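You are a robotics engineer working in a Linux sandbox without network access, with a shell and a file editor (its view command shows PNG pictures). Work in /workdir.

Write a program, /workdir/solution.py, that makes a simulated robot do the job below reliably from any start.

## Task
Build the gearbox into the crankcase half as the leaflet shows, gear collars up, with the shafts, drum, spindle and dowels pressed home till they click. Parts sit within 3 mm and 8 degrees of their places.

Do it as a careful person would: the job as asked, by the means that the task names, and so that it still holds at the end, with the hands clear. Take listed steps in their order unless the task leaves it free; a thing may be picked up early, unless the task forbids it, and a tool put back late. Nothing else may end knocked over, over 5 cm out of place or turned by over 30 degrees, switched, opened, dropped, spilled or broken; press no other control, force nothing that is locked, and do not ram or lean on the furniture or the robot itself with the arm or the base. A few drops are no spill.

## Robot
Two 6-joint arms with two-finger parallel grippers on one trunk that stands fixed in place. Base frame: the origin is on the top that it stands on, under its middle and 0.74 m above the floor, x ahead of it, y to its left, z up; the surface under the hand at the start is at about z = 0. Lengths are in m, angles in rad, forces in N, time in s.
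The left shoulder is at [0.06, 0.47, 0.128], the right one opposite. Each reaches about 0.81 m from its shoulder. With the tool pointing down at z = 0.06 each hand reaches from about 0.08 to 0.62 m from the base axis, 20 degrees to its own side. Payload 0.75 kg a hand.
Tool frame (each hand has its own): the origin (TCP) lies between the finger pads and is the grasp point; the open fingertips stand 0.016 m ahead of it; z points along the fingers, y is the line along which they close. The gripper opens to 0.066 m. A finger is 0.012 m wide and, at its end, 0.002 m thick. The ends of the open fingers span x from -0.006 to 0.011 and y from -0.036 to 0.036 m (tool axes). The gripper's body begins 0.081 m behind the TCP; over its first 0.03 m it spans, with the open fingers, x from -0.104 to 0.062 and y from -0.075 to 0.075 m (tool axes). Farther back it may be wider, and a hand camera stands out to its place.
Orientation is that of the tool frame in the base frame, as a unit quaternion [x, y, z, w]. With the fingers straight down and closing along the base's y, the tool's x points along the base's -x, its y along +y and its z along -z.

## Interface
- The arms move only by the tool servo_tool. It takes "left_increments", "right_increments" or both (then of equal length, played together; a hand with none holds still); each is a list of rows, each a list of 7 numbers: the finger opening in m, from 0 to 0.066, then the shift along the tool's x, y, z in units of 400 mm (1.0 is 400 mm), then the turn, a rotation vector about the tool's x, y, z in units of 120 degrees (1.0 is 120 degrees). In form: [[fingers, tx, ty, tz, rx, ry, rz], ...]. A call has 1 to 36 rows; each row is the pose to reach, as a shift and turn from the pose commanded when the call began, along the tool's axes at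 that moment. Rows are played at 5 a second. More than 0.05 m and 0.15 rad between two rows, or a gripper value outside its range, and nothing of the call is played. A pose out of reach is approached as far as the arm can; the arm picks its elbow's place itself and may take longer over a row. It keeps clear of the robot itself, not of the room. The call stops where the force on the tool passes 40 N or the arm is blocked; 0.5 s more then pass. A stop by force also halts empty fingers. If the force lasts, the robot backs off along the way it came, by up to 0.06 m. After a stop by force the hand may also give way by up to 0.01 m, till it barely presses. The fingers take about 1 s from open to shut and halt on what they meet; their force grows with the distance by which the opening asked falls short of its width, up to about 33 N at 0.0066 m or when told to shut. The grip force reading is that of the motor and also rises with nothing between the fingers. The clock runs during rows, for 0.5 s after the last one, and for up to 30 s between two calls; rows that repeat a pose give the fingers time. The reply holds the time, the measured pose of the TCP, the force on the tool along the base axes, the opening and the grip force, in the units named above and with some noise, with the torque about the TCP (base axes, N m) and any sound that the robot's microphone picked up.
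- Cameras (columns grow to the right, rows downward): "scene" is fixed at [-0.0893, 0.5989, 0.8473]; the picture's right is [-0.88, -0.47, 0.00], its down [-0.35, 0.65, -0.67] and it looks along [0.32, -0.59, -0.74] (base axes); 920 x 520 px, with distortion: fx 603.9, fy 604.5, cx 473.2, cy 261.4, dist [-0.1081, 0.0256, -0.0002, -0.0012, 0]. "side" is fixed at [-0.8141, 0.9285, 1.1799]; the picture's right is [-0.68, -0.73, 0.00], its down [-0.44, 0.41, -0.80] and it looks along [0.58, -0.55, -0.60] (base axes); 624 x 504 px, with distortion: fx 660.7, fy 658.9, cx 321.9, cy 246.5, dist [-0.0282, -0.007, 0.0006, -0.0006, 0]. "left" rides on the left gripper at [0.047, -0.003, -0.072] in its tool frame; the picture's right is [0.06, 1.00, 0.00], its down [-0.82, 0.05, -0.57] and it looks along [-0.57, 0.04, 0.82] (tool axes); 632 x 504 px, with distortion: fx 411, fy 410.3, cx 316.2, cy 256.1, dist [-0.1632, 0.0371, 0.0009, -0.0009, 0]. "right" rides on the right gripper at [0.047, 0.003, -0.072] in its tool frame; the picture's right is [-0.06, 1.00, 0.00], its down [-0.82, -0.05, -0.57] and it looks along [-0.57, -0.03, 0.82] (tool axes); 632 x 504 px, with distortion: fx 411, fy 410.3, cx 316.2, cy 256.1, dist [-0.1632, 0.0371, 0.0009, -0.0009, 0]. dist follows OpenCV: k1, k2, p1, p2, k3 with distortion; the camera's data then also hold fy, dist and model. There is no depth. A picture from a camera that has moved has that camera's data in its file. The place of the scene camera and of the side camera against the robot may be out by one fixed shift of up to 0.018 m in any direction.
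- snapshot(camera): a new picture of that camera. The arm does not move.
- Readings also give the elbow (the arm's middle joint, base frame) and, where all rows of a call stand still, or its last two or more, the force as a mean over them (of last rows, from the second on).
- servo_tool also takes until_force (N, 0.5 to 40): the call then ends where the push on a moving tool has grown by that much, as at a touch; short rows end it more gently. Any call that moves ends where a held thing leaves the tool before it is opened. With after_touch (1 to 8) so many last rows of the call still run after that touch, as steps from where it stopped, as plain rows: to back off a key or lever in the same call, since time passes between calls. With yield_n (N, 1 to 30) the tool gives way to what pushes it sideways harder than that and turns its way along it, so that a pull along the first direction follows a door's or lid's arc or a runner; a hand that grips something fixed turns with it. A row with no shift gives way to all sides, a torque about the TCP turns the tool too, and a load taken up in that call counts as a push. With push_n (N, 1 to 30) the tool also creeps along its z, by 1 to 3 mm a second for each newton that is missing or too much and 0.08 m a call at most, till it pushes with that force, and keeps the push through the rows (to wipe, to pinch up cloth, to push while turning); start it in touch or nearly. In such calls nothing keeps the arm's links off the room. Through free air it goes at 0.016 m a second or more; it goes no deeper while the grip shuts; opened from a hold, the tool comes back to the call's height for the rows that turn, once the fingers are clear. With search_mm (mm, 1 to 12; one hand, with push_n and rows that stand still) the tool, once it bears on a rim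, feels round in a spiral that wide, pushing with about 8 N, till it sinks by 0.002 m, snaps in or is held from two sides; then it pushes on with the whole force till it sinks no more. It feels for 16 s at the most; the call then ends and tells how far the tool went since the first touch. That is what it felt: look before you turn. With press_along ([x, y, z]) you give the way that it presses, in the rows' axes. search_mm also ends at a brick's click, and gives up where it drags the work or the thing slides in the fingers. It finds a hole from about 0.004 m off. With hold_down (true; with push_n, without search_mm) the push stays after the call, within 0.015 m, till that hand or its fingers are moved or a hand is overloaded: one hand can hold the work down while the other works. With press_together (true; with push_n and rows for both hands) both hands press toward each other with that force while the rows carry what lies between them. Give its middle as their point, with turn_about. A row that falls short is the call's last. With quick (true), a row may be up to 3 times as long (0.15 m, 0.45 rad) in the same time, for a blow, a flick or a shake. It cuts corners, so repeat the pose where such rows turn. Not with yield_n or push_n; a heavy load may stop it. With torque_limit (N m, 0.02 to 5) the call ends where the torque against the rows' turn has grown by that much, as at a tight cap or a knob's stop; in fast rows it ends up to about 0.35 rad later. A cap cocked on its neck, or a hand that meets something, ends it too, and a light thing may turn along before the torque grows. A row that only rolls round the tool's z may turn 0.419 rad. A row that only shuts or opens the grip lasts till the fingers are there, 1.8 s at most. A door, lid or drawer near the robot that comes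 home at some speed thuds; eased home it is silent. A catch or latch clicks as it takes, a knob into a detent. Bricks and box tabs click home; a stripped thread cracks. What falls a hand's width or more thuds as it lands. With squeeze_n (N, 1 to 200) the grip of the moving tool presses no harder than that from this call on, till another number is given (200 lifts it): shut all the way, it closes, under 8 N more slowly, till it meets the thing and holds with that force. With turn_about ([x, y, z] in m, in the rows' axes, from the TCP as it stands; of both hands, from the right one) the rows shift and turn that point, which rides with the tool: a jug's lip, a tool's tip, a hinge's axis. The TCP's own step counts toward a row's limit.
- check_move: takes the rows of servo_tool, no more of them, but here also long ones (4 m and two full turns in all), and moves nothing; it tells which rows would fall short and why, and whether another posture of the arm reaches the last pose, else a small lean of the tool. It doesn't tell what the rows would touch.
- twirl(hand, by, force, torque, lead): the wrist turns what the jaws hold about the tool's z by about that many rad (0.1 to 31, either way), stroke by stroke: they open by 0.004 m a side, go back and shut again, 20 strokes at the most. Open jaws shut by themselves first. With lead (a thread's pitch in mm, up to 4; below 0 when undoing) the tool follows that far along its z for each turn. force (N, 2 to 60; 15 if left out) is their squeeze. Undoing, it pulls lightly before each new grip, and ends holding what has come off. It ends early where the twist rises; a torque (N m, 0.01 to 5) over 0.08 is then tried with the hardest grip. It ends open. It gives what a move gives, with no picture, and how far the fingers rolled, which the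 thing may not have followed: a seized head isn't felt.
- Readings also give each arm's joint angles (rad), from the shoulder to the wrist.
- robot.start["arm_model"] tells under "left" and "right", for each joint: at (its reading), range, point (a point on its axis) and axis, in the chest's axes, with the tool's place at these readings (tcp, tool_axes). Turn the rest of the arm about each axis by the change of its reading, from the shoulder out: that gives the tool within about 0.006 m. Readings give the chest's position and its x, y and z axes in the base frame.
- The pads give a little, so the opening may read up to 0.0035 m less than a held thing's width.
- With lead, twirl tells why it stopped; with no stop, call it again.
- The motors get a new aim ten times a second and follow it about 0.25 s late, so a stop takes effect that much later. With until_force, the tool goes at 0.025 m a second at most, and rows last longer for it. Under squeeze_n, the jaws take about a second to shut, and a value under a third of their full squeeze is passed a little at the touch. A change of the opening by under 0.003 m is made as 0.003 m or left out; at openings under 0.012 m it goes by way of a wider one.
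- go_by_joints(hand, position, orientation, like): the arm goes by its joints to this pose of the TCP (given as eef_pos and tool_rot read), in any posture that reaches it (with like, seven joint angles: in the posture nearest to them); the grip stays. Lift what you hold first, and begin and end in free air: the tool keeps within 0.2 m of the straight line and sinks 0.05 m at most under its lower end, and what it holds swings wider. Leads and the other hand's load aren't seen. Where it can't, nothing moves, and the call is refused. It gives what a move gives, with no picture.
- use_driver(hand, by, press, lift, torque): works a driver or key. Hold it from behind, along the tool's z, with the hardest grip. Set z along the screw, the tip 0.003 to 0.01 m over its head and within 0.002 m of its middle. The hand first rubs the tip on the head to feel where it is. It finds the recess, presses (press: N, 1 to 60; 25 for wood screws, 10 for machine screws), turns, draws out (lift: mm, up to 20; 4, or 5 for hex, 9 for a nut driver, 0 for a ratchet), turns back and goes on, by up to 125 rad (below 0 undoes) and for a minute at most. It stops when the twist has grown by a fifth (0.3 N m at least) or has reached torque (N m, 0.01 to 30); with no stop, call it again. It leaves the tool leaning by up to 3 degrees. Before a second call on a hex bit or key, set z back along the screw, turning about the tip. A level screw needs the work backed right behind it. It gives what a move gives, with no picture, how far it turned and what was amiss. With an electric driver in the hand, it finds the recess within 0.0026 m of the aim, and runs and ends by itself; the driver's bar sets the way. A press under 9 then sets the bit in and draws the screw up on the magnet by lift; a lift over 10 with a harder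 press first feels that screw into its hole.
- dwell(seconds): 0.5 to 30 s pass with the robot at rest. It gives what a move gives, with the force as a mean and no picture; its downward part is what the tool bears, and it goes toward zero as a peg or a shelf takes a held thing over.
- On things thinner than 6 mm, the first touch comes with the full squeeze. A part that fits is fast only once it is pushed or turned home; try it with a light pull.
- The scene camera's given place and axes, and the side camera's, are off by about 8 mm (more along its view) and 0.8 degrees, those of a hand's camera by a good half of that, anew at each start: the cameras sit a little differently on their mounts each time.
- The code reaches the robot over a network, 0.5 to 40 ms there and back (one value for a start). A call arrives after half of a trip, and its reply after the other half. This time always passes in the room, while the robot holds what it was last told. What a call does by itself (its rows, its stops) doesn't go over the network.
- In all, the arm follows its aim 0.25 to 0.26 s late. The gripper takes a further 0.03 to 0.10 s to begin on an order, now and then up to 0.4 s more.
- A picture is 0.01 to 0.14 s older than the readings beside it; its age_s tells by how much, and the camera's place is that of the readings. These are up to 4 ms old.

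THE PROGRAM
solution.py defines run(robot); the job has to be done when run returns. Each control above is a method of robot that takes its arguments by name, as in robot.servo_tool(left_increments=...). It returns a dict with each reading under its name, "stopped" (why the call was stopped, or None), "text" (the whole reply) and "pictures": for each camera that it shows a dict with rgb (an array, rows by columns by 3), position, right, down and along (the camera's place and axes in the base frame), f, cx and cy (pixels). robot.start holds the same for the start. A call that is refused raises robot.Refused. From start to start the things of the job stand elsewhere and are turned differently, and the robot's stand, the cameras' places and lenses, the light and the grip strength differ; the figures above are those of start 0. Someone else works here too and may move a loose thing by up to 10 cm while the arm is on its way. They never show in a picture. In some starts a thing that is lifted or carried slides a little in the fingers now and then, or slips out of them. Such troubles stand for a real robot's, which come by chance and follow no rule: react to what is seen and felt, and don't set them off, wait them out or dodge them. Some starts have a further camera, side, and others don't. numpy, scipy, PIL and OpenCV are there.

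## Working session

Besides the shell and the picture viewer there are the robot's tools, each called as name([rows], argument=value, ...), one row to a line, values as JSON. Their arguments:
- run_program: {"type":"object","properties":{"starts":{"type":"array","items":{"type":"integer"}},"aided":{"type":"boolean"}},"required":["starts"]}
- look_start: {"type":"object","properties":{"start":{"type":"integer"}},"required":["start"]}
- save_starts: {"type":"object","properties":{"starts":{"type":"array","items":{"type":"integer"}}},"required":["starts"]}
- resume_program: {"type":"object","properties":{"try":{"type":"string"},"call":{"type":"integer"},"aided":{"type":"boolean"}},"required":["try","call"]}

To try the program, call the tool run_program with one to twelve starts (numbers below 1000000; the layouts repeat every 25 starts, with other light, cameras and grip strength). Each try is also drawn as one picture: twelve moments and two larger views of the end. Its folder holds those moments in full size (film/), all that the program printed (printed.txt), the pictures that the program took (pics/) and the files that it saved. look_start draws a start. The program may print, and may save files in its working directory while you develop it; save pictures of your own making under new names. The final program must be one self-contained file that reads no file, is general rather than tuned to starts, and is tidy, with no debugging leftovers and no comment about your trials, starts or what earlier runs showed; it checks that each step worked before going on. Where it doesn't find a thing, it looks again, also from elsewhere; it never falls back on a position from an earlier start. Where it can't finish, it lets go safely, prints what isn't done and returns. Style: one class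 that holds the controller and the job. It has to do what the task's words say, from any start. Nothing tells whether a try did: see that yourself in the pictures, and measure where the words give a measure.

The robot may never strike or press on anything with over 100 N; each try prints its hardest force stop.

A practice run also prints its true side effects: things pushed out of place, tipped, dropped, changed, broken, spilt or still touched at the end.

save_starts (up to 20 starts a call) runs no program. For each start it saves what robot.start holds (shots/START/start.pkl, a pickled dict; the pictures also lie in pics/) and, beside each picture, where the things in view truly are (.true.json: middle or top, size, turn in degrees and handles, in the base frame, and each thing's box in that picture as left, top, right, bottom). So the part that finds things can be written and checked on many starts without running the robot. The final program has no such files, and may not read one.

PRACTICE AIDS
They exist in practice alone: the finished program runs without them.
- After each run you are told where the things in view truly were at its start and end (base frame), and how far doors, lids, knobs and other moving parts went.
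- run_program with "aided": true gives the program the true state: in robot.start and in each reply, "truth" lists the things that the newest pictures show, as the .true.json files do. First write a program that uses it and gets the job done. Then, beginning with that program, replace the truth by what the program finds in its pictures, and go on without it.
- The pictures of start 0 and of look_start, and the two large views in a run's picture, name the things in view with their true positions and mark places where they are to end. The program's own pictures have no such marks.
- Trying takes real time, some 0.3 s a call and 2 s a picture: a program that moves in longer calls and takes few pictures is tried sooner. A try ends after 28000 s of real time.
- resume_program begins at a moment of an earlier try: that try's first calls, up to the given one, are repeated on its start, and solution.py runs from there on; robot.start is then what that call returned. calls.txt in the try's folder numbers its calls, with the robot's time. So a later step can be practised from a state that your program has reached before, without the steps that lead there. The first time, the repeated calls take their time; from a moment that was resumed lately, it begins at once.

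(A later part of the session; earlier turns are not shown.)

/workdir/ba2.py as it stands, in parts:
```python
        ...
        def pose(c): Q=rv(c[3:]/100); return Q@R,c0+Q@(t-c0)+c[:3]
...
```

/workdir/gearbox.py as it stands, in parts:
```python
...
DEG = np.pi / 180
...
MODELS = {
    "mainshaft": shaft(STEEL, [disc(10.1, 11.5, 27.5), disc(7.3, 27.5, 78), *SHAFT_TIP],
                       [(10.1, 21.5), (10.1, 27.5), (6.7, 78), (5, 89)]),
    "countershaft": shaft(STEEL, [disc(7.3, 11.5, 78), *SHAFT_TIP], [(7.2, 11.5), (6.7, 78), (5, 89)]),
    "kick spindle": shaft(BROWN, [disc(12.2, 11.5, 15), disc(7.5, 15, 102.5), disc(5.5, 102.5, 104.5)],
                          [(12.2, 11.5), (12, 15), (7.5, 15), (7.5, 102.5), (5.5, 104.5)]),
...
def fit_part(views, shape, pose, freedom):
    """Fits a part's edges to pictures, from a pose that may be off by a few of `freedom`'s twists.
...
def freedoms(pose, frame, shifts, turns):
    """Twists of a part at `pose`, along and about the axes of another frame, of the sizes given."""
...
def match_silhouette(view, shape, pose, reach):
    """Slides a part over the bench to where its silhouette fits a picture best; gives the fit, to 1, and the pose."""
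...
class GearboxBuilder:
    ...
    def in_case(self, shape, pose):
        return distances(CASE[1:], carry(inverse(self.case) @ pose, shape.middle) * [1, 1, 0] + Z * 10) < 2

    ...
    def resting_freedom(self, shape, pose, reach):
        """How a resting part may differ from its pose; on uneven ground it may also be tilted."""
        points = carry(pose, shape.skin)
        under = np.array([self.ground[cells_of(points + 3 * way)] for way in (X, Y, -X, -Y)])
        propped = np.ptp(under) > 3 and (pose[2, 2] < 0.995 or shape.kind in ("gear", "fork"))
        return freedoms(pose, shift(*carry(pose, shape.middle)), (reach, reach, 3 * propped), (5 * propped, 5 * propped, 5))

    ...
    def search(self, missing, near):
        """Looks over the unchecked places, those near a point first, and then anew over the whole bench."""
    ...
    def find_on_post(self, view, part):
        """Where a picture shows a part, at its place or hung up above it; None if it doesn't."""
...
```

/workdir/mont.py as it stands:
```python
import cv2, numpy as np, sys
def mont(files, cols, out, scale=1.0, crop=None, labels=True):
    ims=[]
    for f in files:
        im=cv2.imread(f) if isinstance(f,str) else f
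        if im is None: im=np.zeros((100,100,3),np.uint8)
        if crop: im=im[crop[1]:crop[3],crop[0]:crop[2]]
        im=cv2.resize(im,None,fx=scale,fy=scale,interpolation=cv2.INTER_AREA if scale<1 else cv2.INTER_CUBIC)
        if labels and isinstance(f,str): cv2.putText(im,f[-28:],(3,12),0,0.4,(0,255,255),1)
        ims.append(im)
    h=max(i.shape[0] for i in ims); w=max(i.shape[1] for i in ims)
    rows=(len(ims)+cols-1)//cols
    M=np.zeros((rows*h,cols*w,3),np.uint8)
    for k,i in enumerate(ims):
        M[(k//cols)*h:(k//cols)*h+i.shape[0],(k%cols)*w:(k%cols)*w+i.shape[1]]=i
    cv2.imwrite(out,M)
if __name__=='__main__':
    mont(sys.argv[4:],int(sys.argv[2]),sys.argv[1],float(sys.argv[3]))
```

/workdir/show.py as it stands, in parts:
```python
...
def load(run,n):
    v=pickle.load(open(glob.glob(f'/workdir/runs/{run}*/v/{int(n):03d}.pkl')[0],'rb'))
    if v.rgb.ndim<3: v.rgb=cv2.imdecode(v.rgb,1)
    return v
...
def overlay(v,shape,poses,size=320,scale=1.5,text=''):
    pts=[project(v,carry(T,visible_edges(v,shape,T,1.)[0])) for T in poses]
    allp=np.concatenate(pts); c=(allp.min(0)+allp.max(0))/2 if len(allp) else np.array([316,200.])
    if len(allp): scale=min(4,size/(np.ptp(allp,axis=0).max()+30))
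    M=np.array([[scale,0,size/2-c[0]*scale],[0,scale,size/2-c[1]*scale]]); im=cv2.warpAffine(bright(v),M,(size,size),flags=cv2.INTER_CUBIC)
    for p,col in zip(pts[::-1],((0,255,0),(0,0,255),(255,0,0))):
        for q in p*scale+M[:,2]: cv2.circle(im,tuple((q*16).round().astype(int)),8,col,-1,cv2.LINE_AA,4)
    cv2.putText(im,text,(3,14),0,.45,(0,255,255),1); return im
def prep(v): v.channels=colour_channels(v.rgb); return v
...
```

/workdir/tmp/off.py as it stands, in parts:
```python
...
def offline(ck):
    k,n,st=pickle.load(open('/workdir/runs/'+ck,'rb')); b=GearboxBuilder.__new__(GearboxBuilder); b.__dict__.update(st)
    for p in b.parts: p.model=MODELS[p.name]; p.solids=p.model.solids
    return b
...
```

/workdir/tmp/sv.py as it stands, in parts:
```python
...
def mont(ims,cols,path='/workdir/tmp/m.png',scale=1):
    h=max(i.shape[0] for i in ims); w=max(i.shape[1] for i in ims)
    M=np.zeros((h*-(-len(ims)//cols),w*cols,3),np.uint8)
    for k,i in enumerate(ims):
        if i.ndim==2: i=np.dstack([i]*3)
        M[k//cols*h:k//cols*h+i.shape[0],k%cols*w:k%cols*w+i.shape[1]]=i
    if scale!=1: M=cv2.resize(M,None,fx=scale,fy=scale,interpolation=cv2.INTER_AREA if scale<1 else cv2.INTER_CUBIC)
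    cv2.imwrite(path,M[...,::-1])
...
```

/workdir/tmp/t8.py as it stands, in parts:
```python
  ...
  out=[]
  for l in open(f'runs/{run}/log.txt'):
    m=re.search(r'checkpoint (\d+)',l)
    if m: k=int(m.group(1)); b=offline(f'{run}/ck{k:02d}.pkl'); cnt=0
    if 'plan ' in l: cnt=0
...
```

View /workdir/tmp/m.png

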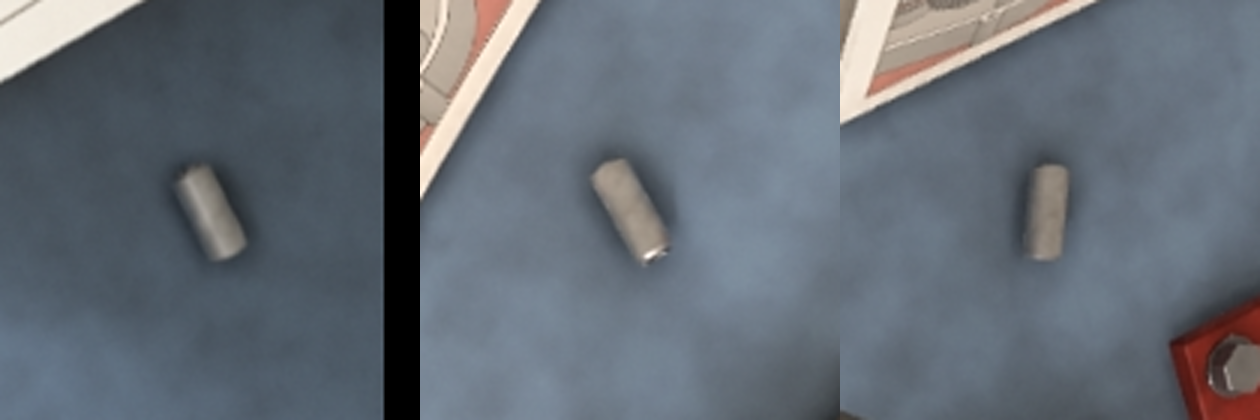

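```bash
cd /workdir && cat > tmp/t18.py <<'E'
from tmp.off import *
from show import load,prep,overlay,mont
import gearbox,re,os
L=[]; _fit=gearbox.fit_part
def spy(views,shape,pose,fr): r=_fit(views,shape,pose,fr); L.append((shape,r)); return r
gearbox.fit_part=spy
ims=[]
for run in sys.argv[1:]:
  for l in open(f'runs/{run}/log.txt'):
    m=re.search(r'checkpoint (\d+)',l)
    if m: k=int(m.group(1)); b=offline(f'{run}/ck{k:02d}.pkl') if k>=17 else None
    if ' seat moved' in l and k>=17:
        n=int(l[1:].split()[0]); v=prep(load(run,n)); p=b.parts[k]; p.pose=v.expect; p.drop=float(re.search(r'drop (\S+)',l).group(1)); b.held=None
        del L[:]; r=b.find_on_post(v,p); f=[round(float(x[1][1]),2) for x in L if x[0] is p.model]
        print(run,n,f,None if r is None else round(r[2,3]-p.pose[2,3],1),'|',l[l.index('found'):].strip(),flush=True)
        ims.append(overlay(v,p.model,[v.expect,[x for x in L if x[0] is p.model][0][1][0]],250,text=f'{run[-3:]} {n} {f}'))
mont(ims[:24],6,'/workdir/tmp/m.png')
E
python -m tmp.t18 043_start134 043_start110 043_start111 043_start112 043_start114 043_start116 042_start106 042_start107 042_start108 042_start113 042_start115
```

```text
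043_start134 1189 [0.36, 0.36, 0.35, 0.36] 0.2 | found 0.59  drop 5.8 -> up -0.0
043_start110 762 [0.45] -0.7 | found 0.49  drop 4.9 -> up 0.9
043_start110 862 [0.47] -1.2 | found 0.53  drop 4.0 -> up 0.7
043_start110 928 [0.52] -0.0 | found 0.51  drop 4.3 -> up 1.4
043_start111 732 [0.48] -0.0 | found 0.51  drop 4.0 -> up 0.4
043_start111 882 [0.3, 0.3, 0.33, 0.3] -1.4 | found 0.52  drop 4.3 -> up 0.4
043_start111 959 [0.29, 0.47, 0.44] 2.7 | found 0.46  drop 4.0 -> up 0.7
043_start112 829 [0.13, 0.23, 0.44, 0.37] 5.5 | found 0.48  drop 5.6 -> up 0.2
043_start112 932 [0.48] -0.2 | found 0.46  drop 4.0 -> up 0.6
043_start112 1015 [0.59] 0.7 | found 0.57  drop 4.0 -> up 0.2
043_start114 767 [0.5] -0.3 | found 0.42  drop 4.0 -> up 0.4
043_start114 856 [0.48] 0.4 | found 0.49  drop 4.0 -> up 0.7
043_start116 850 [0.47] 0.6 | found 0.50  drop 4.3 -> up 0.3
043_start116 975 [0.55] 0.9 | found 0.47  drop 4.0 -> up 0.4
042_start106 988 [0.49] 0.4 | found 0.48  drop 4.1 -> up 0.3
042_start106 1458 [0.23, 0.22, 0.24, 0.27] -1.4 | found 0.42  drop 4.9 -> up 9.9
042_start106 1526 [0.48] -1.1 | found 0.44  drop 2.7 -> up 0.4
042_start106 1644 [0.53] -0.3 | found 0.47  drop 4.0 -> up 0.6
042_start107 849 [0.47] 0.4 | found 0.50  drop 4.0 -> up 0.8
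042_start107 917 [0.5] 0.5 | found 0.53  drop 4.0 -> up 0.6
042_start107 982 [0.4] -1.5 | found 0.49  drop 4.0 -> up -0.0
042_start107 1063 [0.53] -0.4 | found 0.50  drop 4.4 -> up -0.1
042_start108 825 [0.26, 0.49, 0.41] 2.3 | found 0.50  drop 4.0 -> up 0.7
042_start108 896 [0.26, 0.51, 0.5] 2.9 | found 0.55  drop 4.0 -> up 1.1
042_start108 1039 [0.51] -0.4 | found 0.49  drop 2.8 -> up 0.8
042_start113 1270 [0.17, 0.36, 0.26] 2.3 | found 0.42  drop 4.0 -> up 1.9
042_start113 1392 [0.48] 0.5 | found 0.48  drop 4.0 -> up 0.4
042_start113 1463 [0.48] 1.5 | found 0.49  drop 4.0 -> up 1.0
042_start113 1517 [0.44] 0.5 | found 0.46  drop 5.0 -> up 1.3
042_start115 734 [0.43] 0.3 | found 0.47  drop 4.0 -> up 0.6
042_start115 817 [0.36, 0.5, 0.5, 0.41] 5.6 | found 0.51  drop 4.4 -> up 0.7
042_start115 931 [0.45] 1.4 | found 0.48  drop 4.0 -> up 0.4
042_start115 1061 [0.46] 1.2 | found 0.49  drop 4.0 -> up 0.4
```

View /workdir/tmp/m.png

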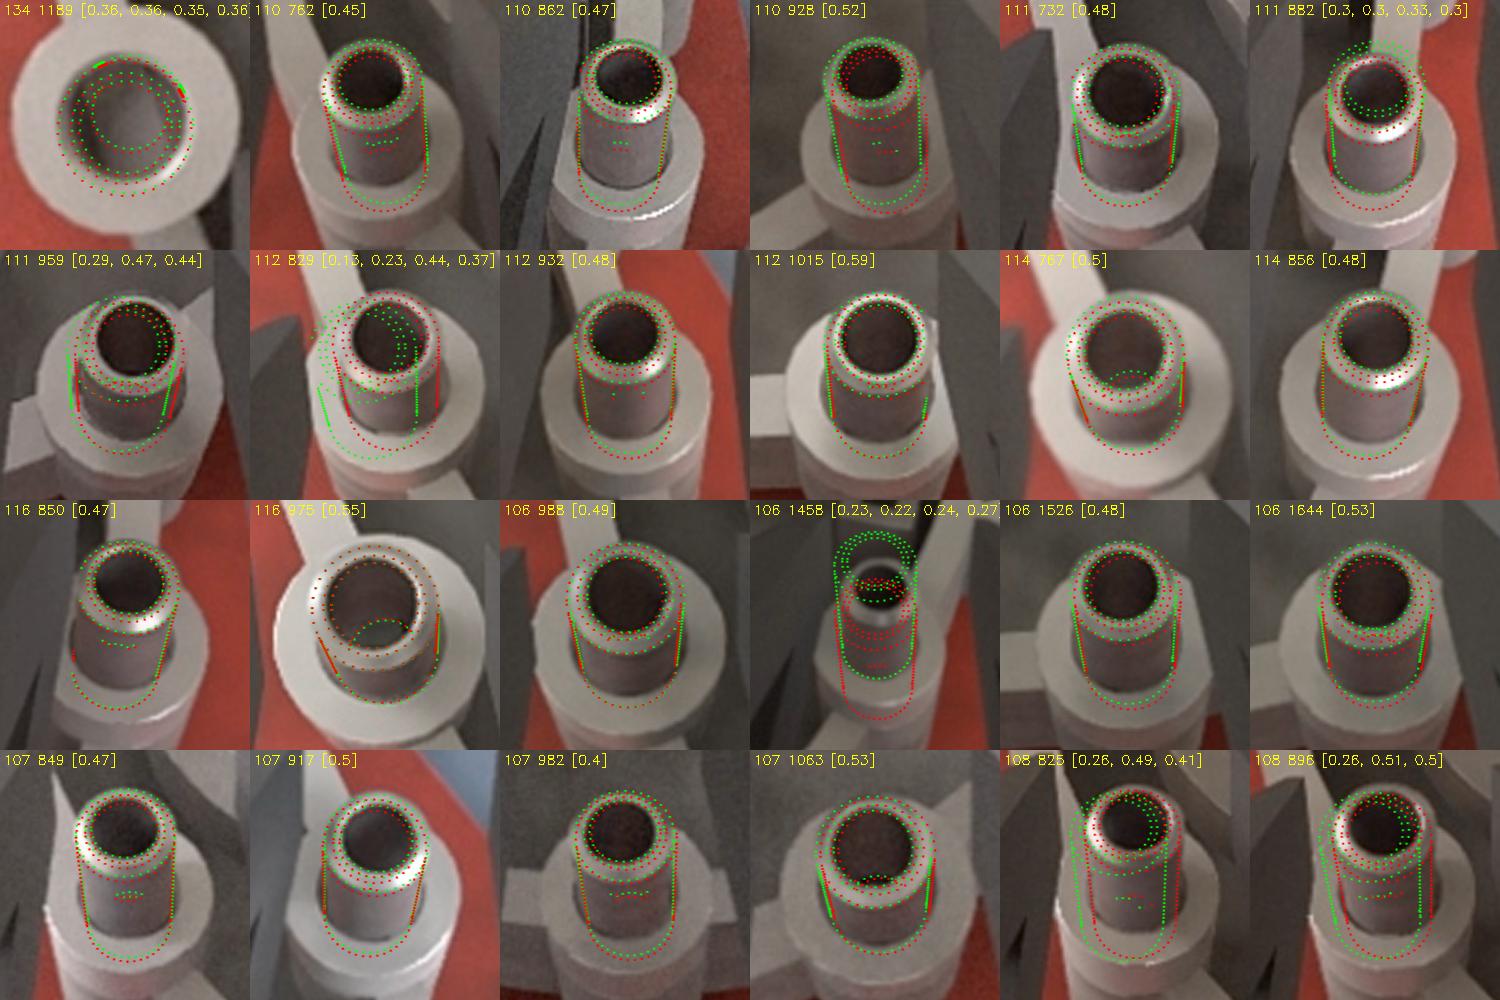

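```bash
cd /workdir && cat lg.sh; ./lg.sh 043 134 1160 75 | cut -c1-170
```

```text
#!/bin/bash
# lg.sh RUN START [from] [lines]
awk -v f=${3:-0} '{n=substr($1,2)+0} n>=f' /workdir/runs/$1_start$2/log.txt | grep -v "close_in\|checkpoint\|fingers [1-9]\|stops so far: [0-9]*, the hardest at [0-9]* N$" | cut -c1-${W:-135} | head -${4:-80}
[1161 1525s]    held moved [0.3 0.8 0.1] rot [0.1 2.2 0. ] tilt 2.1 found 0.68  w 8.4
[1161 1527s]    drift [0.5 0.5 0.2] 0.73
[1167 1531s]    TAP from [-0.4 -0.2  3.2] to [-0.1  0.6 -0.2] q2 1.31
[1168 1532s]      lean 4 [-0.4 -0.1 -3. ] F [-3. -9.  6.]
[1169 1533s]      lean 6 [-0.2 -0.1 -3. ] F [-2. -7.  9.]
[1170 1534s]      lean 8 [-0.   0.1 -3.2] F [-0.  0. 13.]
[1174 1537s]    held moved [-0.3 -0.5 -0.5] rot [ 0.1 -1.2  0. ] tilt 1.0 found 0.64  w 8.4
[1174 1538s]    drift [0.7 0.4 0.3] 0.71
[1182 1543s]    TAP from [ 0.5 -0.1  3.8] to [0.1 0.7 0.5] q2 1.24
[1183 1544s]      lean 4 [-0.6 -0.6 -4.2] F [ 1. -0.  5.]
[1185 1545s]      lean 6 [-0.4 -0.5 -4.3] F [-0. -3.  9.]
[1185 1545s]    lower 2 to 49.2 got 51.0
[1189 1549s]    drift [0.6 0.6 0. ] 0.69
[1189 1549s]    seat moved [-0.1  0.1 -0. ] rot [ 0.  -0.  -0.1] tilt 0.0 found 0.59  drop 5.8 -> up -0.0
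[1192 1556s]    drift [-0.3  0.1 -0.2] 0.67
[1198 1559s]    TAP from [0.4 0.2 3.2] to [1.9 2.6 4. ] q2 1.24
[1199 1559s]      lean 4 [ 1.7  0.8 -3.4] F [-3. -6.  1.]
[1200 1560s]      lean 6 [  1.7  -0.7 -12.2] F [1. 2. 3.]
[1201 1561s]      lean 12 [  1.8  -0.8 -12.4] F [-1. -2. 17.]
[1202 1562s]      lean 17 [  1.8  -0.8 -12.4] F [-2. -4. 22.]
[1203 1562s]      lean 21 [  1.8  -0.9 -12.4] F [-0.  0. 27.]
[1204 1563s]      lean 25 [  1.8  -0.8 -12.3] F [-3. -7. 26.]
[1208 1567s]    drift [-0.2 -0.1 -0.1] 0.67
[1213 1570s]    TAP from [-0.1  0.1  4.4] to [-0.6 -0.2 -0.7] q2 1.27
[1214 1571s]      lean 6 [ -1.8  -3.5 -12.6] F [-0. -2.  3.]
[1218 1575s]    drift [-0.3 -0.1 -0.5] 0.67
[1224 1578s]    TAP from [0.6 0.  4.3] to [-1.1 -1.1 -2.1] q2 1.28
[1225 1579s]      lean 6 [ -2.9  -5.  -12.8] F [-0. -1.  8.]
[1228 1596s] plan case dowel [277.   73.6  56.9] axis [-0. -0. -1.] cost 19.1 left (70, -60) to [200.  88.   5.] 15s
[1231 1605s]    drift [ 0.  -1.   1.8] 0.45
[1231 1605s]    rest moved [0. 0. 0.] rot [0. 0. 0.] tilt 180.0 found 0.20  MISSING
[1233 1607s]    rest moved [0. 0. 0.] rot [ 0. -0.  0.] tilt 180.0 found 0.18  MISSING
[1241 1610s]    fingers 0 -> 0.0 tool moved [ 0.1  0.2 -0.7]
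[1243 1612s] FORGET case dowel
[1245 1613s] look_down 278.0 72.0 250 left missing ['case dowel']
[1247 1616s] look_down 378.0 44.0 250 left missing ['case dowel']
[1249 1619s] look_down 206.0 140.0 250 left missing ['case dowel']
[1252 1623s] look_down 270.0 -88.0 250 right missing ['case dowel']
[1255 1627s] look_down 264.0 452.0 250 left missing ['case dowel']
[1257 1631s] look_down 626.0 478.0 250 left missing ['case dowel']
[1259 1635s] look_down 30.0 334.0 250 left missing ['case dowel']
[1262 1639s] look_down 34.0 -338.0 250 right missing ['case dowel']
[1266 1644s] look_down 716.0 284.0 250 left missing ['case dowel']
[1271 1651s] look_down 718.0 -312.0 250 right missing ['case dowel']
[1273 1654s] look_down 324.0 -34.0 250 right missing ['case dowel']
[1275 1657s] look_down 434.0 -30.0 250 right missing ['case dowel']
[1279 1664s] look_down 554.0 526.0 250 left missing ['case dowel']
[1281 1667s] look_down 290.0 532.0 250 left missing ['case dowel']
[1285 1673s] look_down 702.0 -222.0 250 right missing ['case dowel']
[1289 1679s] look_down 8.0 112.0 250 left missing ['case dowel']
[1292 1684s] look_down 522.0 -532.0 250 right missing ['case dowel']
[1295 1688s] look_down 278.0 72.0 290 left missing ['case dowel']
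[1298 1693s] look_down 222.0 -48.0 290 right missing ['case dowel']
[1301 1698s] look_down 182.0 168.0 290 left missing ['case dowel']
[1301 1704s] plan case dowel [ 366.2 -153.6    4.9] axis [ 0.9  0.3 -0. ] cost 10.8 right (19, 50) to [277.   73.6  44.9] 5s
[1304 1709s]    rest moved [0. 0. 0.] rot [ 0. -0. -0.] tilt 90.0 found 0.03  MISSING
[1306 1711s] FORGET case dowel
[1308 1713s] look_down 366.0 -154.0 250 right missing ['case dowel']
[1310 1715s] look_down 462.0 -194.0 250 right missing ['case dowel']
[1312 1717s] look_down 468.0 -34.0 250 right missing ['case dowel']
[1314 1719s] look_down 526.0 -298.0 250 right missing ['case dowel']
[1316 1722s] look_down 148.0 -212.0 250 right missing ['case dowel']
[1318 1725s] look_down 240.0 -452.0 250 right missing ['case dowel']
[1320 1728s] look_down 594.0 -400.0 250 right missing ['case dowel']
[1323 1732s] look_down 62.0 -294.0 250 right missing ['case dowel']
[1326 1736s] look_down 684.0 -256.0 250 right missing ['case dowel']
[1330 1742s] look_down 504.0 74.0 250 left missing ['case dowel']
[1333 1747s] look_down 140.0 -122.0 250 right missing ['case dowel']
[1336 1751s] look_down 60.0 214.0 250 left missing ['case dowel']
[1339 1757s] look_down 594.0 -500.0 250 right missing ['case dowel']
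[1343 1763s] look_down 640.0 272.0 250 left missing ['case dowel']
[1347 1769s] look_down 32.0 -192.0 250 right missing ['case dowel']
[1350 1772s] look_down 386.0 404.0 250 left missing ['case dowel']
[1352 1775s] look_down 28.0 108.0 250 left missing ['case dowel']
[1354 1778s] look_down 232.0 450.0 250 left missing ['case dowel']
```

```bash
cd /workdir && cat > tmp/t19.py <<'E'
from tmp.off import *
from show import load,prep,overlay,mont
import gearbox,re,os,collections
res=collections.defaultdict(list)
for run in sys.argv[1:]:
  lines=open(f'runs/{run}/log.txt').read().split('\n')
  for i,l in enumerate(lines):
    m=re.search(r'checkpoint (\d+)',l)
    if m: k=int(m.group(1)); b=offline(f'{run}/ck{k:02d}.pkl')
    if ' rest moved' in l:
        n=int(l[1:].split()[0]); v=prep(load(run,n)); shape=MODELS[v.name]
        if b.in_case(shape,v.expect): continue
        nxt=next((x for x in lines[i+1:] if ' held moved' in x or 'FORGET' in x or 'plan ' in x or 'SLIPPED' in x),'FORGET')
        real='held' in nxt or 'SLIPPED' in nxt
        fr=np.r_[b.resting_freedom(shape,v.expect,3.5),freedoms(v.expect,np.eye(4),(0,0,1.),(0,0,0))]
        pose,found=fit_part([v],shape,v.expect,fr); sil=match_silhouette(v,shape,pose,1)[0]
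        second=' rest moved' in lines[i-1]
        if real: res[shape.kind].append((found,sil))
        if not real and found>0.15 or real and (found<0.36 or sil<0.2): print(run,n,v.name,'real' if real else 'NOT','2nd'*second,'%.2f %.2f'%(found,sil),pose[:3,3].round(),flush=True)
for k,r in res.items(): r=np.array(r); print(k,len(r),'found',np.percentile(r[:,0],[0,5,50])*100,'sil',np.percentile(r[:,1],[0,5,50])*100)
E
(OMP_NUM_THREADS=1 python -m tmp.t19 043_start134 043_start110 043_start111 043_start112 043_start114 043_start116 > tmp/d1.txt 2>&1 &); OMP_NUM_THREADS=1 python -m tmp.t19 042_start106 042_start107 042_start108 042_start109 042_start113 042_start115 > tmp/d2.txt 2>&1; sleep 15; cat tmp/d1.txt tmp/d2.txt; cat taps.py; python taps.py 043 042
```

```text
043_start134 504 large mainshaft gear real 2nd 0.33 0.76 [292. 310.   1.]
043_start134 852 shift drum real  0.56 -0.33 [515. -38.  16.]
043_start134 1981 case dowel NOT  0.25 0.23 [287. 557.   5.]
043_start134 2073 case dowel real  0.48 0.18 [317. 437.   5.]
043_start112 293 medium mainshaft gear real  0.32 0.38 [383. 171.  -0.]
043_start112 587 kick spindle real  0.74 0.12 [438.  91.   5.]
043_start112 643 shift drum real  0.71 0.17 [299. 161.  15.]
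043_start112 1094 case dowel NOT  0.26 0.18 [ 512. -311.    6.]
043_start112 1096 case dowel NOT 2nd 0.35 0.27 [ 513. -311.    5.]
043_start112 1805 case dowel real  0.47 0.15 [293. 344.   5.]
043_start112 1807 case dowel real 2nd 0.44 0.15 [294. 344.   5.]
043_start112 1832 case dowel real  0.42 0.14 [152.  60.   5.]
043_start112 1834 case dowel real 2nd 0.36 0.12 [152.  60.   5.]
043_start114 176 small mainshaft gear real 2nd 0.36 0.57 [186. -56.  -1.]
043_start114 262 shift fork real  0.65 -0.02 [ 46. 141.  -0.]
043_start114 593 shift drum real  0.69 0.19 [273. 322.  15.]
043_start116 673 shift drum real  0.68 0.19 [286. 203.  14.]
043_start116 1357 case dowel NOT  0.41 0.22 [379. 434.   5.]
shaft 36 found [51.3 54.8 69. ] sil [12.5 26.3 40.6]
gear 106 found [32.  42.1 62.9] sil [37.7 43.3 65.9]
fork 38 found [48.9 51.6 62.6] sil [-1.9 39.2 69. ]
washer 24 found [60.7 61.9 71.6] sil [28.  28.5 36.8]
drum 14 found [54.6 55.2 68.2] sil [-32.7  -0.5  33.1]
strainer 12 found [37.7 38.8 45.8] sil [27.7 28.7 33.3]
dowel 48 found [36.  41.4 54.7] sil [11.6 14.9 66.8]
042_start106 103 mainshaft real  0.47 0.18 [422. 361.   7.]
042_start106 105 mainshaft real 2nd 0.45 0.18 [423. 361.   7.]
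042_start106 238 small mainshaft gear real 2nd 0.51 0.17 [219. 174.   1.]
042_start106 970 case dowel real 2nd 0.52 0.18 [ 108. -144.    5.]
042_start106 1603 case dowel real  0.54 0.17 [ 151. -249.    5.]
042_start107 263 shift fork real  0.69 -0.12 [ 57. 159.  -0.]
042_start107 366 medium mainshaft gear real  0.35 0.40 [597. 251.   0.]
042_start107 368 medium mainshaft gear real 2nd 0.35 0.41 [597. 251.  -0.]
042_start107 755 oil strainer real  0.80 0.18 [ 464. -329.   15.]
042_start109 798 shift drum NOT  0.41 0.04 [296. 533.  16.]
042_start109 800 shift drum NOT 2nd 0.26 0.29 [297. 530.  14.]
042_start113 73 countershaft real  0.76 0.09 [496. 224.   7.]
042_start113 75 countershaft real 2nd 0.76 0.12 [496. 224.   6.]
042_start113 312 medium mainshaft gear real  0.32 0.32 [385. 216.  -1.]
042_start113 538 kick spindle real  0.76 0.09 [509. 119.   5.]
042_start113 678 shift drum real  0.71 -0.02 [211.  20.  14.]
042_start113 852 shift drum real  0.66 0.06 [217.  65.  14.]
042_start113 1024 shift drum real  0.63 0.17 [218.  64.  14.]
042_start115 781 case dowel NOT  0.27 0.72 [ 200. -107.    4.]
042_start115 783 case dowel NOT 2nd 0.61 0.82 [ 201. -102.    4.]
shaft 36 found [45.  46.1 59.7] sil [ 8.8 11.  35.2]
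gear 106 found [31.8 40.9 62.9] sil [17.4 41.  66.1]
fork 32 found [42.6 48.5 61. ] sil [-12.   35.9  72.4]
washer 24 found [63.  64.  69.4] sil [27.8 27.9 36.7]
drum 18 found [53.6 53.6 64.9] sil [-1.5  4.6 33.4]
strainer 10 found [37.9 42.2 66. ] sil [17.8 19.9 29.4]
dowel 56 found [38.9 45.6 54. ] sil [16.6 29.6 76.6]
"""Dev: taps per insertion. usage: taps.py RUNPREFIX...   (p=fingertip presses, F forget, S slipped, ! force stop)"""
import sys,glob,re
short={'mainshaft':'MS','countershaft':'CS','kick spindle':'SP','shift drum':'DR','kick pinion':'PI','oil strainer':'ST','case dowel':'DO','shift fork':'FK','thrust washer':'W'}
for r in sys.argv[1:]:
    for f in sorted(glob.glob(f'/workdir/runs/{r}*/log.txt')):
        out=[]; cur=None; looks=0; last=''
        for l in open(f):
            m=re.search(r'\] plan (.*?) \[',l); last=l
            if 'look_down' in l: looks+=1
            if m:
                if looks>2: out.append(['L',looks,'',0])
                looks=0; cur=[short.get(m.group(1),'g'),0,'',0]; out.append(cur)
            elif cur is not None:
                if 'TAP from' in l:
                    if cur[3]: cur[2]+='p'
                    else: cur[1]+=1
                if re.search(r'fingers [1-9]',l) and cur[1]: cur[3]=1
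                if 'FORGET' in l: cur[2]+='F'
                if 'SLIPPED' in l: cur[2]+='S'
                if re.search(r'<servo_tool> (?!None)',l): cur[2]+='!'
                if 'STAGE' in l: cur[2]+='.' if 'done' in l else ' FAILED'
                if 'Traceback' in l: cur[2]+=' CRASH'
        print(f.split('/')[-2],' '.join(f'{a}{b}{c}' for a,b,c,_ in out),'L%d'%looks,last.split(']')[0])
043_start110 CS1. MS2. g1. g1. g1. FK1. g1. g1. FK1. g1. g1. W1. W1. SP1. DR1. PI1 PI1. ST3. DO3pp DO1 DO2p. DO1 DO1pp. L0 [960 1346s
043_start111 CS1. MS1. g1. g1. g1. FK1 FK1. g1. g1. FK1. g1. g1. W1. W2. SP1. DR1. PI1. ST1. DO2p DO1 DO6p. DO3p. L0 [972 1276s
043_start112 CS1. MS1. g1. g2. g1. FK1. g1. g1. FK1 FK1. g1. g1. W1. W2. SP3. DR1. PI1 PI1. ST1. DO3pp DO1 DO2p. DO1 DO2p DO0F L23 DO0F L65 DO0F L36 DO0F L40 DO0!SF L66 DO0F L25 DO0F L38 DO1 DO0!SF L30 DO0F L32 DO0F DO0F FAILED L0 [2019 3052s
043_start114 CS1. MS1. g1. g1. g1. FK1 FK1 FK1. g1. g1. FK1. g1. g1. W1. W1. SP1. DR1. PI1 PI1. ST2. DO2pp DO1 DO1p. DO0F L16 DO0F L33 DO0F L32 DO0F L10 DO0F L24 DO0!SF L39 DO0F L30 DO0!SF L39 DO0F L26 DO0F L32 DO0F L32 DO0F L27 DO0F L10 DO0F FAILED L0 [1870 3006s
043_start116 CS1. MS1. g2. g1. g1. FK1 FK1. g0!SF g1. g2. FK0F FK1 FK1. g0!SF g1. g1. W1. W1. SP1. DR2. PI1. ST2. DO3pp DO1 DO3p. DO0F L13 DO0F L12 DO0F L13 DO0F L7 DO0F L21 DO0F L36 DO0F L38 DO0F L21 DO0F L13 DO0F L34 DO0F L34 DO0F L38 DO0F DO0F FAILED L0 [1748 2692s
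043_start134 CS1. MS1. g3. g1. g1. FK1 FK1. g1. g1. FK1. g1. g1. W3. W1. SP10. DR1 DR2. PI1. ST2. DO3 DO4 DO2ppp DO0F L20 DO0F L65 DO0F L68 DO0F DO0F L4 DO0F DO0F L9 DO0F L84 DO0F L10 DO0F L38 DO0!SF FAILED L0 [2083 2961s
042_start106 L3 CS1. MS4p. g1. g1. g1. FK1 FK1 FK2. g1. g1. FK1. g1. g1. W1. W1. SP5. DR1 DR1. PI1. ST5. DO1 DO1p DO1 DO7 DO5 DO10 DO5p. DO1 DO1ppp DO1 DO2p. L0 [1658 1983s
042_start107 CS1. MS1p. g1. g1. g1. FK1 FK1 FK1. g1. g0F g1. FK1. g1. g1. W1. W1. SP2. DR1. PI1 PI1. ST2. DO1 DO1p DO1 DO1p. DO1 DO1pp DO1 DO1p. L0 [1084 1401s
042_start108 CS1. MS2p. g0!SF g0!SF g1. g1. g1. FK1. g1. g1. FK1. g1. g1. W1. W2. SP1. DR1. PI1 PI0!SF PI1. ST2. DO1 DO1p DO1 DO1p. DO8p. L0 [1054 1382s
042_start109 L65 CS1. MS2. g1. g1. g1. FK1 FK1. g1. g1. FK1. g1. g1. W1. W1. SP1. DR0F FAILED L85 [1012 1451s
042_start113 L4 CS1. MS1. g1. g1. g1. FK1 FK1. g1. g1. FK1. g1. g1. W1. W1. SP7. DR1 DR12!SF DR13 DR1. PI1. ST1. DO9p DO1 DO4p DO1 DO1p. DO2p. L0 [1530 1884s
042_start115 CS1. MS1. g1. g0F g1. g1. FK1. g1. g1. FK1. g1. g1. W1. W1. SP1. DR1. PI1 PI1. ST1. DO2p DO1 DO0F DO1p. DO0F DO1 DO4ppp DO1 DO2p. L0 [1078 1441s
```

```bash
cd /workdir && cat > tmp/t20.py <<'E'
from tmp.off import *
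from show import load
import re,os
for f in sorted(glob.glob('runs/0[34]*/log.txt')):
    run=f.split('/')[1]; out=[]; lines=open(f).read().split('\n'); on=False; first=False
    for l in lines:
        if '] plan ' in l:
            on='case dowel' in l; first=True
            if on:
                m=re.search(r'dowel \[(.*?)\]',l); out.append('\n    at %s'%np.array(m.group(1).split(),float).round()); 
                t=re.search(r'to \[(.*?)\]',l); out.append('-> %s'%(np.array(t.group(1).split(),float).round() if t else None))
        if not on: continue
        if ' held moved' in l:
            n=int(l[1:].split()[0])
            try: v=load(run,n)
            except Exception: continue
            a=v.fitted[:3,2]
            if abs(a[2])<.5: out.append('head%d'%round(np.arctan2(a[1],a[0])/DEG))
        if 'snap' in l: out.append('SNAP')
        if 'STAGE' in l: out.append(l.split(']')[1])
        if 'FORGET' in l: out.append('F')
    if out and any('SNAP' in o for o in out): print(run,*out[:70])
E
python -m tmp.t20 | cut -c1-140 | grep -v " F$" | head -170
```

```text
030_start57 
    at [232.  47.   5.] -> [326.  70.  45.] head151 SNAP 
    at [ 282. -373.    5.] -> [428. -96.  45.] head-177
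030_start82 
    at [232.  46.   5.] -> [428. -96.  45.] head151 SNAP 
    at [ 281. -373.    5.] -> [206.  -9.   5.] head-177 head-118 
    at [200. -20.   5.] -> [327.  70.  45.] head-119 SNAP
032_start13 
    at [ 193. -503.    5.] -> [329. -27.  45.] head-11 head-12 
    at [ 191. -502.    4.] -> None F 
    at [ 191. -502.    5.] -> [329. -27.  45.] head-11 SNAP  STAGE 17 case dowel done 
    at [ 357. -340.    5.] -> [ 430. -193.   45.] head-1 SNAP  STAGE 18 case dowel done
032_start15 
    at [ 331. -170.    5.] -> [317.  72.  45.] head-21 SNAP  STAGE 17 case dowel done 
    at [537.  24.   5.] -> [423. -91.  45.] head159 
    at [423. -91.  57.] -> None F 
    at [504. 245.   5.] -> None F 
    at [369. 435.   5.] -> [188. 100.   5.] head1 F 
    at [390. 382.   5.] -> [423. -91.  45.] F 
    at [332. 218.   5.] -> None F 
    at [410. 135.  14.] -> [423. -91.  45.] F 
    at [388. 308.   5.] -> [423. -91.  45.] F 
    at [532. 187.   5.] -> [198. 112.   5.] F 
    at [388. 373.   5.] -> [423. -91.  45.] F 
    at [449. 205.   5.] -> None F 
    at [318. 236.   5.] -> None F  STAGE 18 case dowel FAILED
033_start6 
    at [213.  26.   5.] -> [152. 211.   5.] head107 head48 
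    at [160. 220.   5.] -> [130. 214.   5.] head47 head148 
    at [120. 220.   5.] -> [276.  76.  45.] head-33 
    at [276.  76.  57.] -> [ 314. -210.    5.] head-60 
    at [ 320. -220.    5.] -> [276.  76.  45.] head-61 head-62 
    at [ 313. -216.    6.] -> [276.  76.  45.] head-61 head-62 
    at [ 314. -215.    6.] -> [276.  76.  45.] head-60 head-61 
    at [ 313. -215.    6.] -> [276.  76.  45.] head-61 SNAP  STAGE 17 case dowel done 
    at [ 256. -296.    5.] -> [378. -90.  45.] head67 head66 
    at [ 256. -296.    5.] -> [378. -90.  45.] head67 head67 
    at [ 257. -295.    6.] -> [378. -90.  45.] head67 head67 
    at [ 259. -293.    5.] -> [378. -90.  45.] head-113 SNAP  STAGE 18 case dowel done
033_start9 
    at [ 209. -330.    5.] -> [276.  74.  45.] head-46 
    at [276.  74.  57.] -> [200. 232.   5.] head-89 
    at [200. 220.   5.] -> [276.  74.  45.] head-90 SNAP  STAGE 17 case dowel done 
    at [  96. -219.    5.] -> [163. -32.   5.] head103 head102 
    at [160. -20.   5.] -> [377. -92.  45.] head-77 head-77 
    at [156. -21.   4.] -> [377. -92.  45.] head-78 
    at [377. -92.  57.] -> [ 246. -230.    5.] head120 
    at [ 240. -220.    5.] -> [377. -92.  45.] head120 SNAP  STAGE 18 case dowel done
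039_start11 
    at [ 256. -245.    5.] -> [270.  22.  45.] head-69 
    at [270.  22.  57.] -> [314. 170.   5.] head60 
    at [320. 180.   5.] -> [270.  22.  45.] head60 SNAP  STAGE 17 case dowel done 
    at [ 282. -358.    5.] -> [ 372. -144.   45.] head-67 SNAP  STAGE 18 case dowel done
039_start14 
    at [ 316. -434.    5.] -> [275.  23.  45.] head91 
    at [275.  23.  57.] -> [280. 168.   5.] head90 
    at [280. 180.   5.] -> [275.  23.  45.] head90 SNAP  STAGE 17 case dowel done 
    at [446. -12.  12.] -> [152. 109.   5.] F 
    at [479. -30.   5.] -> [ 315. -271.    5.] head68 head63 
    at [ 320. -260.    5.] -> [ 377. -142.   45.] head-117 
    at [ 377. -142.   57.] -> [ 314. -250.    5.] head-60 
    at [ 320. -260.    5.] -> [ 377. -142.   45.] head-60 SNAP  STAGE 18 case dowel done
040_start101 
    at [541.  59.   5.] -> [280. 168.   5.] head86 head89 
    at [280. 180.   5.] -> [331.  74.  45.] head-88 
    at [331.  74.  57.] -> [240.  -8.   5.] head-89 
    at [240. -20.   5.] -> [331.  74.  45.] head-90 SNAP  STAGE 17 case dowel done 
    at [ 200. -114.    5.] -> [434. -92.  45.] head-66 SNAP  STAGE 18 case dowel done
040_start103 
    at [ 600. -349.    5.] -> [324.  71.  45.] head-106 
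    at [324.  71.  57.] -> [ 200. -112.    5.] head89 
    at [ 200. -100.    5.] -> [324.  71.  45.] head91 SNAP  STAGE 17 case dowel done 
    at [508.  44.   5.] -> [204. 129.   5.] head88 head108 
    at [200. 140.   5.] -> [427. -95.  45.] head-72 SNAP  STAGE 18 case dowel done
042_start106 
    at [ 255. -298.    5.] -> [ 108. -141.    5.] head66 head5 
    at [ 120. -140.    5.] -> [278.  75.  45.] head3 
    at [278.  75.  57.] -> [200. 128.   5.] head90 
    at [200. 140.   5.] -> [278.  75.  45.] head91 head91 
    at [204. 136.   5.] -> [278.  75.  45.] head90 head90 
    at [207. 132.   5.] -> [278.  75.  45.] head91 head91 
    at [206. 132.   5.] -> [278.  75.  45.] head91 SNAP  STAGE 17 case dowel done 
    at [214.  26.   5.] -> [167. 130.   5.] head107 head128 
    at [160. 140.   5.] -> [379. -92.  45.] head-52 
    at [379. -92.  57.] -> [ 154. -250.    5.] head-60 
    at [ 160. -260.    5.] -> [379. -92.  45.] head-60 SNAP  STAGE 18 case dowel done
042_start107 
    at [ 280. -372.    5.] -> [188. -60.   5.] head3 head2 
    at [200. -60.   5.] -> [326.  70.  45.] head1 
    at [326.  70.  57.] -> [200. -72.   5.] head90 
    at [200. -60.   5.] -> [326.  70.  45.] head91 SNAP  STAGE 17 case dowel done 
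    at [231.  46.   5.] -> [210.  14.   5.] head151 head150 
    at [200.  20.   5.] -> [428. -96.  45.] head-32 
    at [428. -96.  57.] -> [200. -48.   5.] head-90 
    at [200. -60.   5.] -> [428. -96.  45.] head-89 SNAP  STAGE 18 case dowel done
042_start108 
    at [524. -27.   5.] -> [188. -20.   5.] head-5 head-2 
    at [200. -20.   5.] -> [326.  77.  45.] head-2 
    at [326.  77.  57.] -> [200.  32.   5.] head-90 
    at [200.  20.   5.] -> [326.  77.  45.] head-89 SNAP  STAGE 17 case dowel done 
    at [ 276. -245.    5.] -> [430. -88.  45.] head101 SNAP  STAGE 18 case dowel done
042_start113 
    at [ 193. -506.    5.] -> [330. -27.  45.] head-12 
    at [330. -27.  57.] -> [200.  -8.   5.] head-90 
    at [200. -20.   5.] -> [330. -27.  45.] head-90 
    at [330. -27.  57.] -> [200.  -8.   5.] head-90 
    at [200. -20.   5.] -> [330. -27.  45.] head-89 SNAP  STAGE 17 case dowel done 
    at [ 358. -341.    5.] -> [ 431. -194.   45.] head-2 SNAP  STAGE 18 case dowel done
042_start115 
    at [ 332. -169.    5.] -> [318.  74.  45.] head-20 
    at [318.  74.  57.] -> [ 200. -112.    5.] head90 
    at [ 200. -100.    5.] -> [318.  74.  45.] F 
    at [202. -94.   5.] -> [318.  74.  45.] head-88 SNAP  STAGE 17 case dowel done 
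    at [536.  26.   5.] -> None F 
    at [536.  23.   5.] -> [194.  30.   5.] head159 head-60 
    at [200.  20.   5.] -> [424. -90.  45.] head-60 
    at [424. -90.  57.] -> [200. -48.   5.] head-90 
    at [200. -60.   5.] -> [424. -90.  45.] head-89 SNAP  STAGE 18 case dowel done
043_start110 
    at [ 590. -386.    5.] -> [332.  71.  45.] head175 
    at [332.  71.  57.] -> [200. 168.   5.] head90 
    at [200. 180.   5.] -> [332.  71.  45.] head89 SNAP  STAGE 17 case dowel done 
    at [302.  78.  13.] -> [150.  27.   5.] head147 head-34 
    at [160.  20.   5.] -> [435. -95.  45.] head-33 SNAP  STAGE 18 case dowel done
043_start111 
    at [ 258. -246.    5.] -> [272.  22.  45.] head-69 
    at [272.  22.  57.] -> [240. 152.   5.] head-90 
    at [240. 140.   5.] -> [272.  22.  45.] head-89 SNAP  STAGE 17 case dowel done 
    at [ 282. -359.    5.] -> [ 374. -145.   45.] head-67 SNAP  STAGE 18 case dowel done
043_start112 
    at [ 386. -470.    5.] -> [281. -26.  45.] head-166 
    at [281. -26.  57.] -> [270. 214.   5.] head30 
    at [280. 220.   5.] -> [281. -26.  45.] head30 SNAP  STAGE 17 case dowel done 
    at [ 232. -174.    5.] -> [ 108. -263.    5.] head115 head13 
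    at [ 120. -260.    5.] -> [ 383. -191.   45.] head14 
    at [ 383. -191.   57.] -> None F 
    at [ 504. -301.    5.] -> [172. -18.   5.] F 
    at [ 346. -254.    5.] -> [ 383. -191.   45.] F 
    at [ 349. -274.    5.] -> [ 383. -191.   45.] F 
    at [330. 336.   5.] -> [171.  56.   5.] head0 F 
    at [ 403. -220.   11.] -> [ 383. -191.   45.] F 
    at [ 313. -296.    5.] -> [ 383. -191.   45.] F 
    at [302. 342.   5.] -> [148.  60.   5.] head-1 head0 
    at [160.  60.   5.] -> [ 383. -191.   45.] head0 F 
    at [ 327. -265.    5.] -> [ 383. -191.   45.] F 
    at [ 423. -194.   13.] -> [ 383. -191.   45.] F 
    at [ 254. -193.   11.] -> None F  STAGE 18 case dowel FAILED
043_start114 
    at [ 315. -432.    5.] -> [273.  24.  45.] head91 
    at [273.  24.  57.] -> [280. 168.   5.] head90 
    at [280. 180.   5.] -> [273.  24.  45.] head90 SNAP  STAGE 17 case dowel done 
    at [444. -13.   4.] -> None F 
    at [444. -14.   5.] -> None F 
    at [229.  44.   6.] -> [150.  27.   5.] F 
    at [232. 386.   5.] -> None F 
    at [444. -13.   4.] -> None F 
    at [327. 386.   5.] -> [238. 168.   5.] head0 F 
    at [444. -14.   5.] -> None F 
    at [328. 390.   5.] -> [238. 168.   5.] head1 F 
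    at [444. -15.   4.] -> None F 
    at [444. -14.   6.] -> None F 
    at [ 247. -144.   10.] -> None F 
    at [444. -14.   5.] -> None F 
    at [231.  46.   7.] -> [238. 192.   5.] F 
    at [ 533. -284.    5.] -> None F  STAGE 18 case dowel FAILED
043_start116 
    at [173. -23.   5.] -> [330.  70.  45.] head73 
    at [330.  70.  57.] -> [160.  72.   5.] head-90 
    at [160.  60.   5.] -> [330.  70.  45.] head-90 SNAP  STAGE 17 case dowel done 
    at [485.  13.  14.] -> None F 
```

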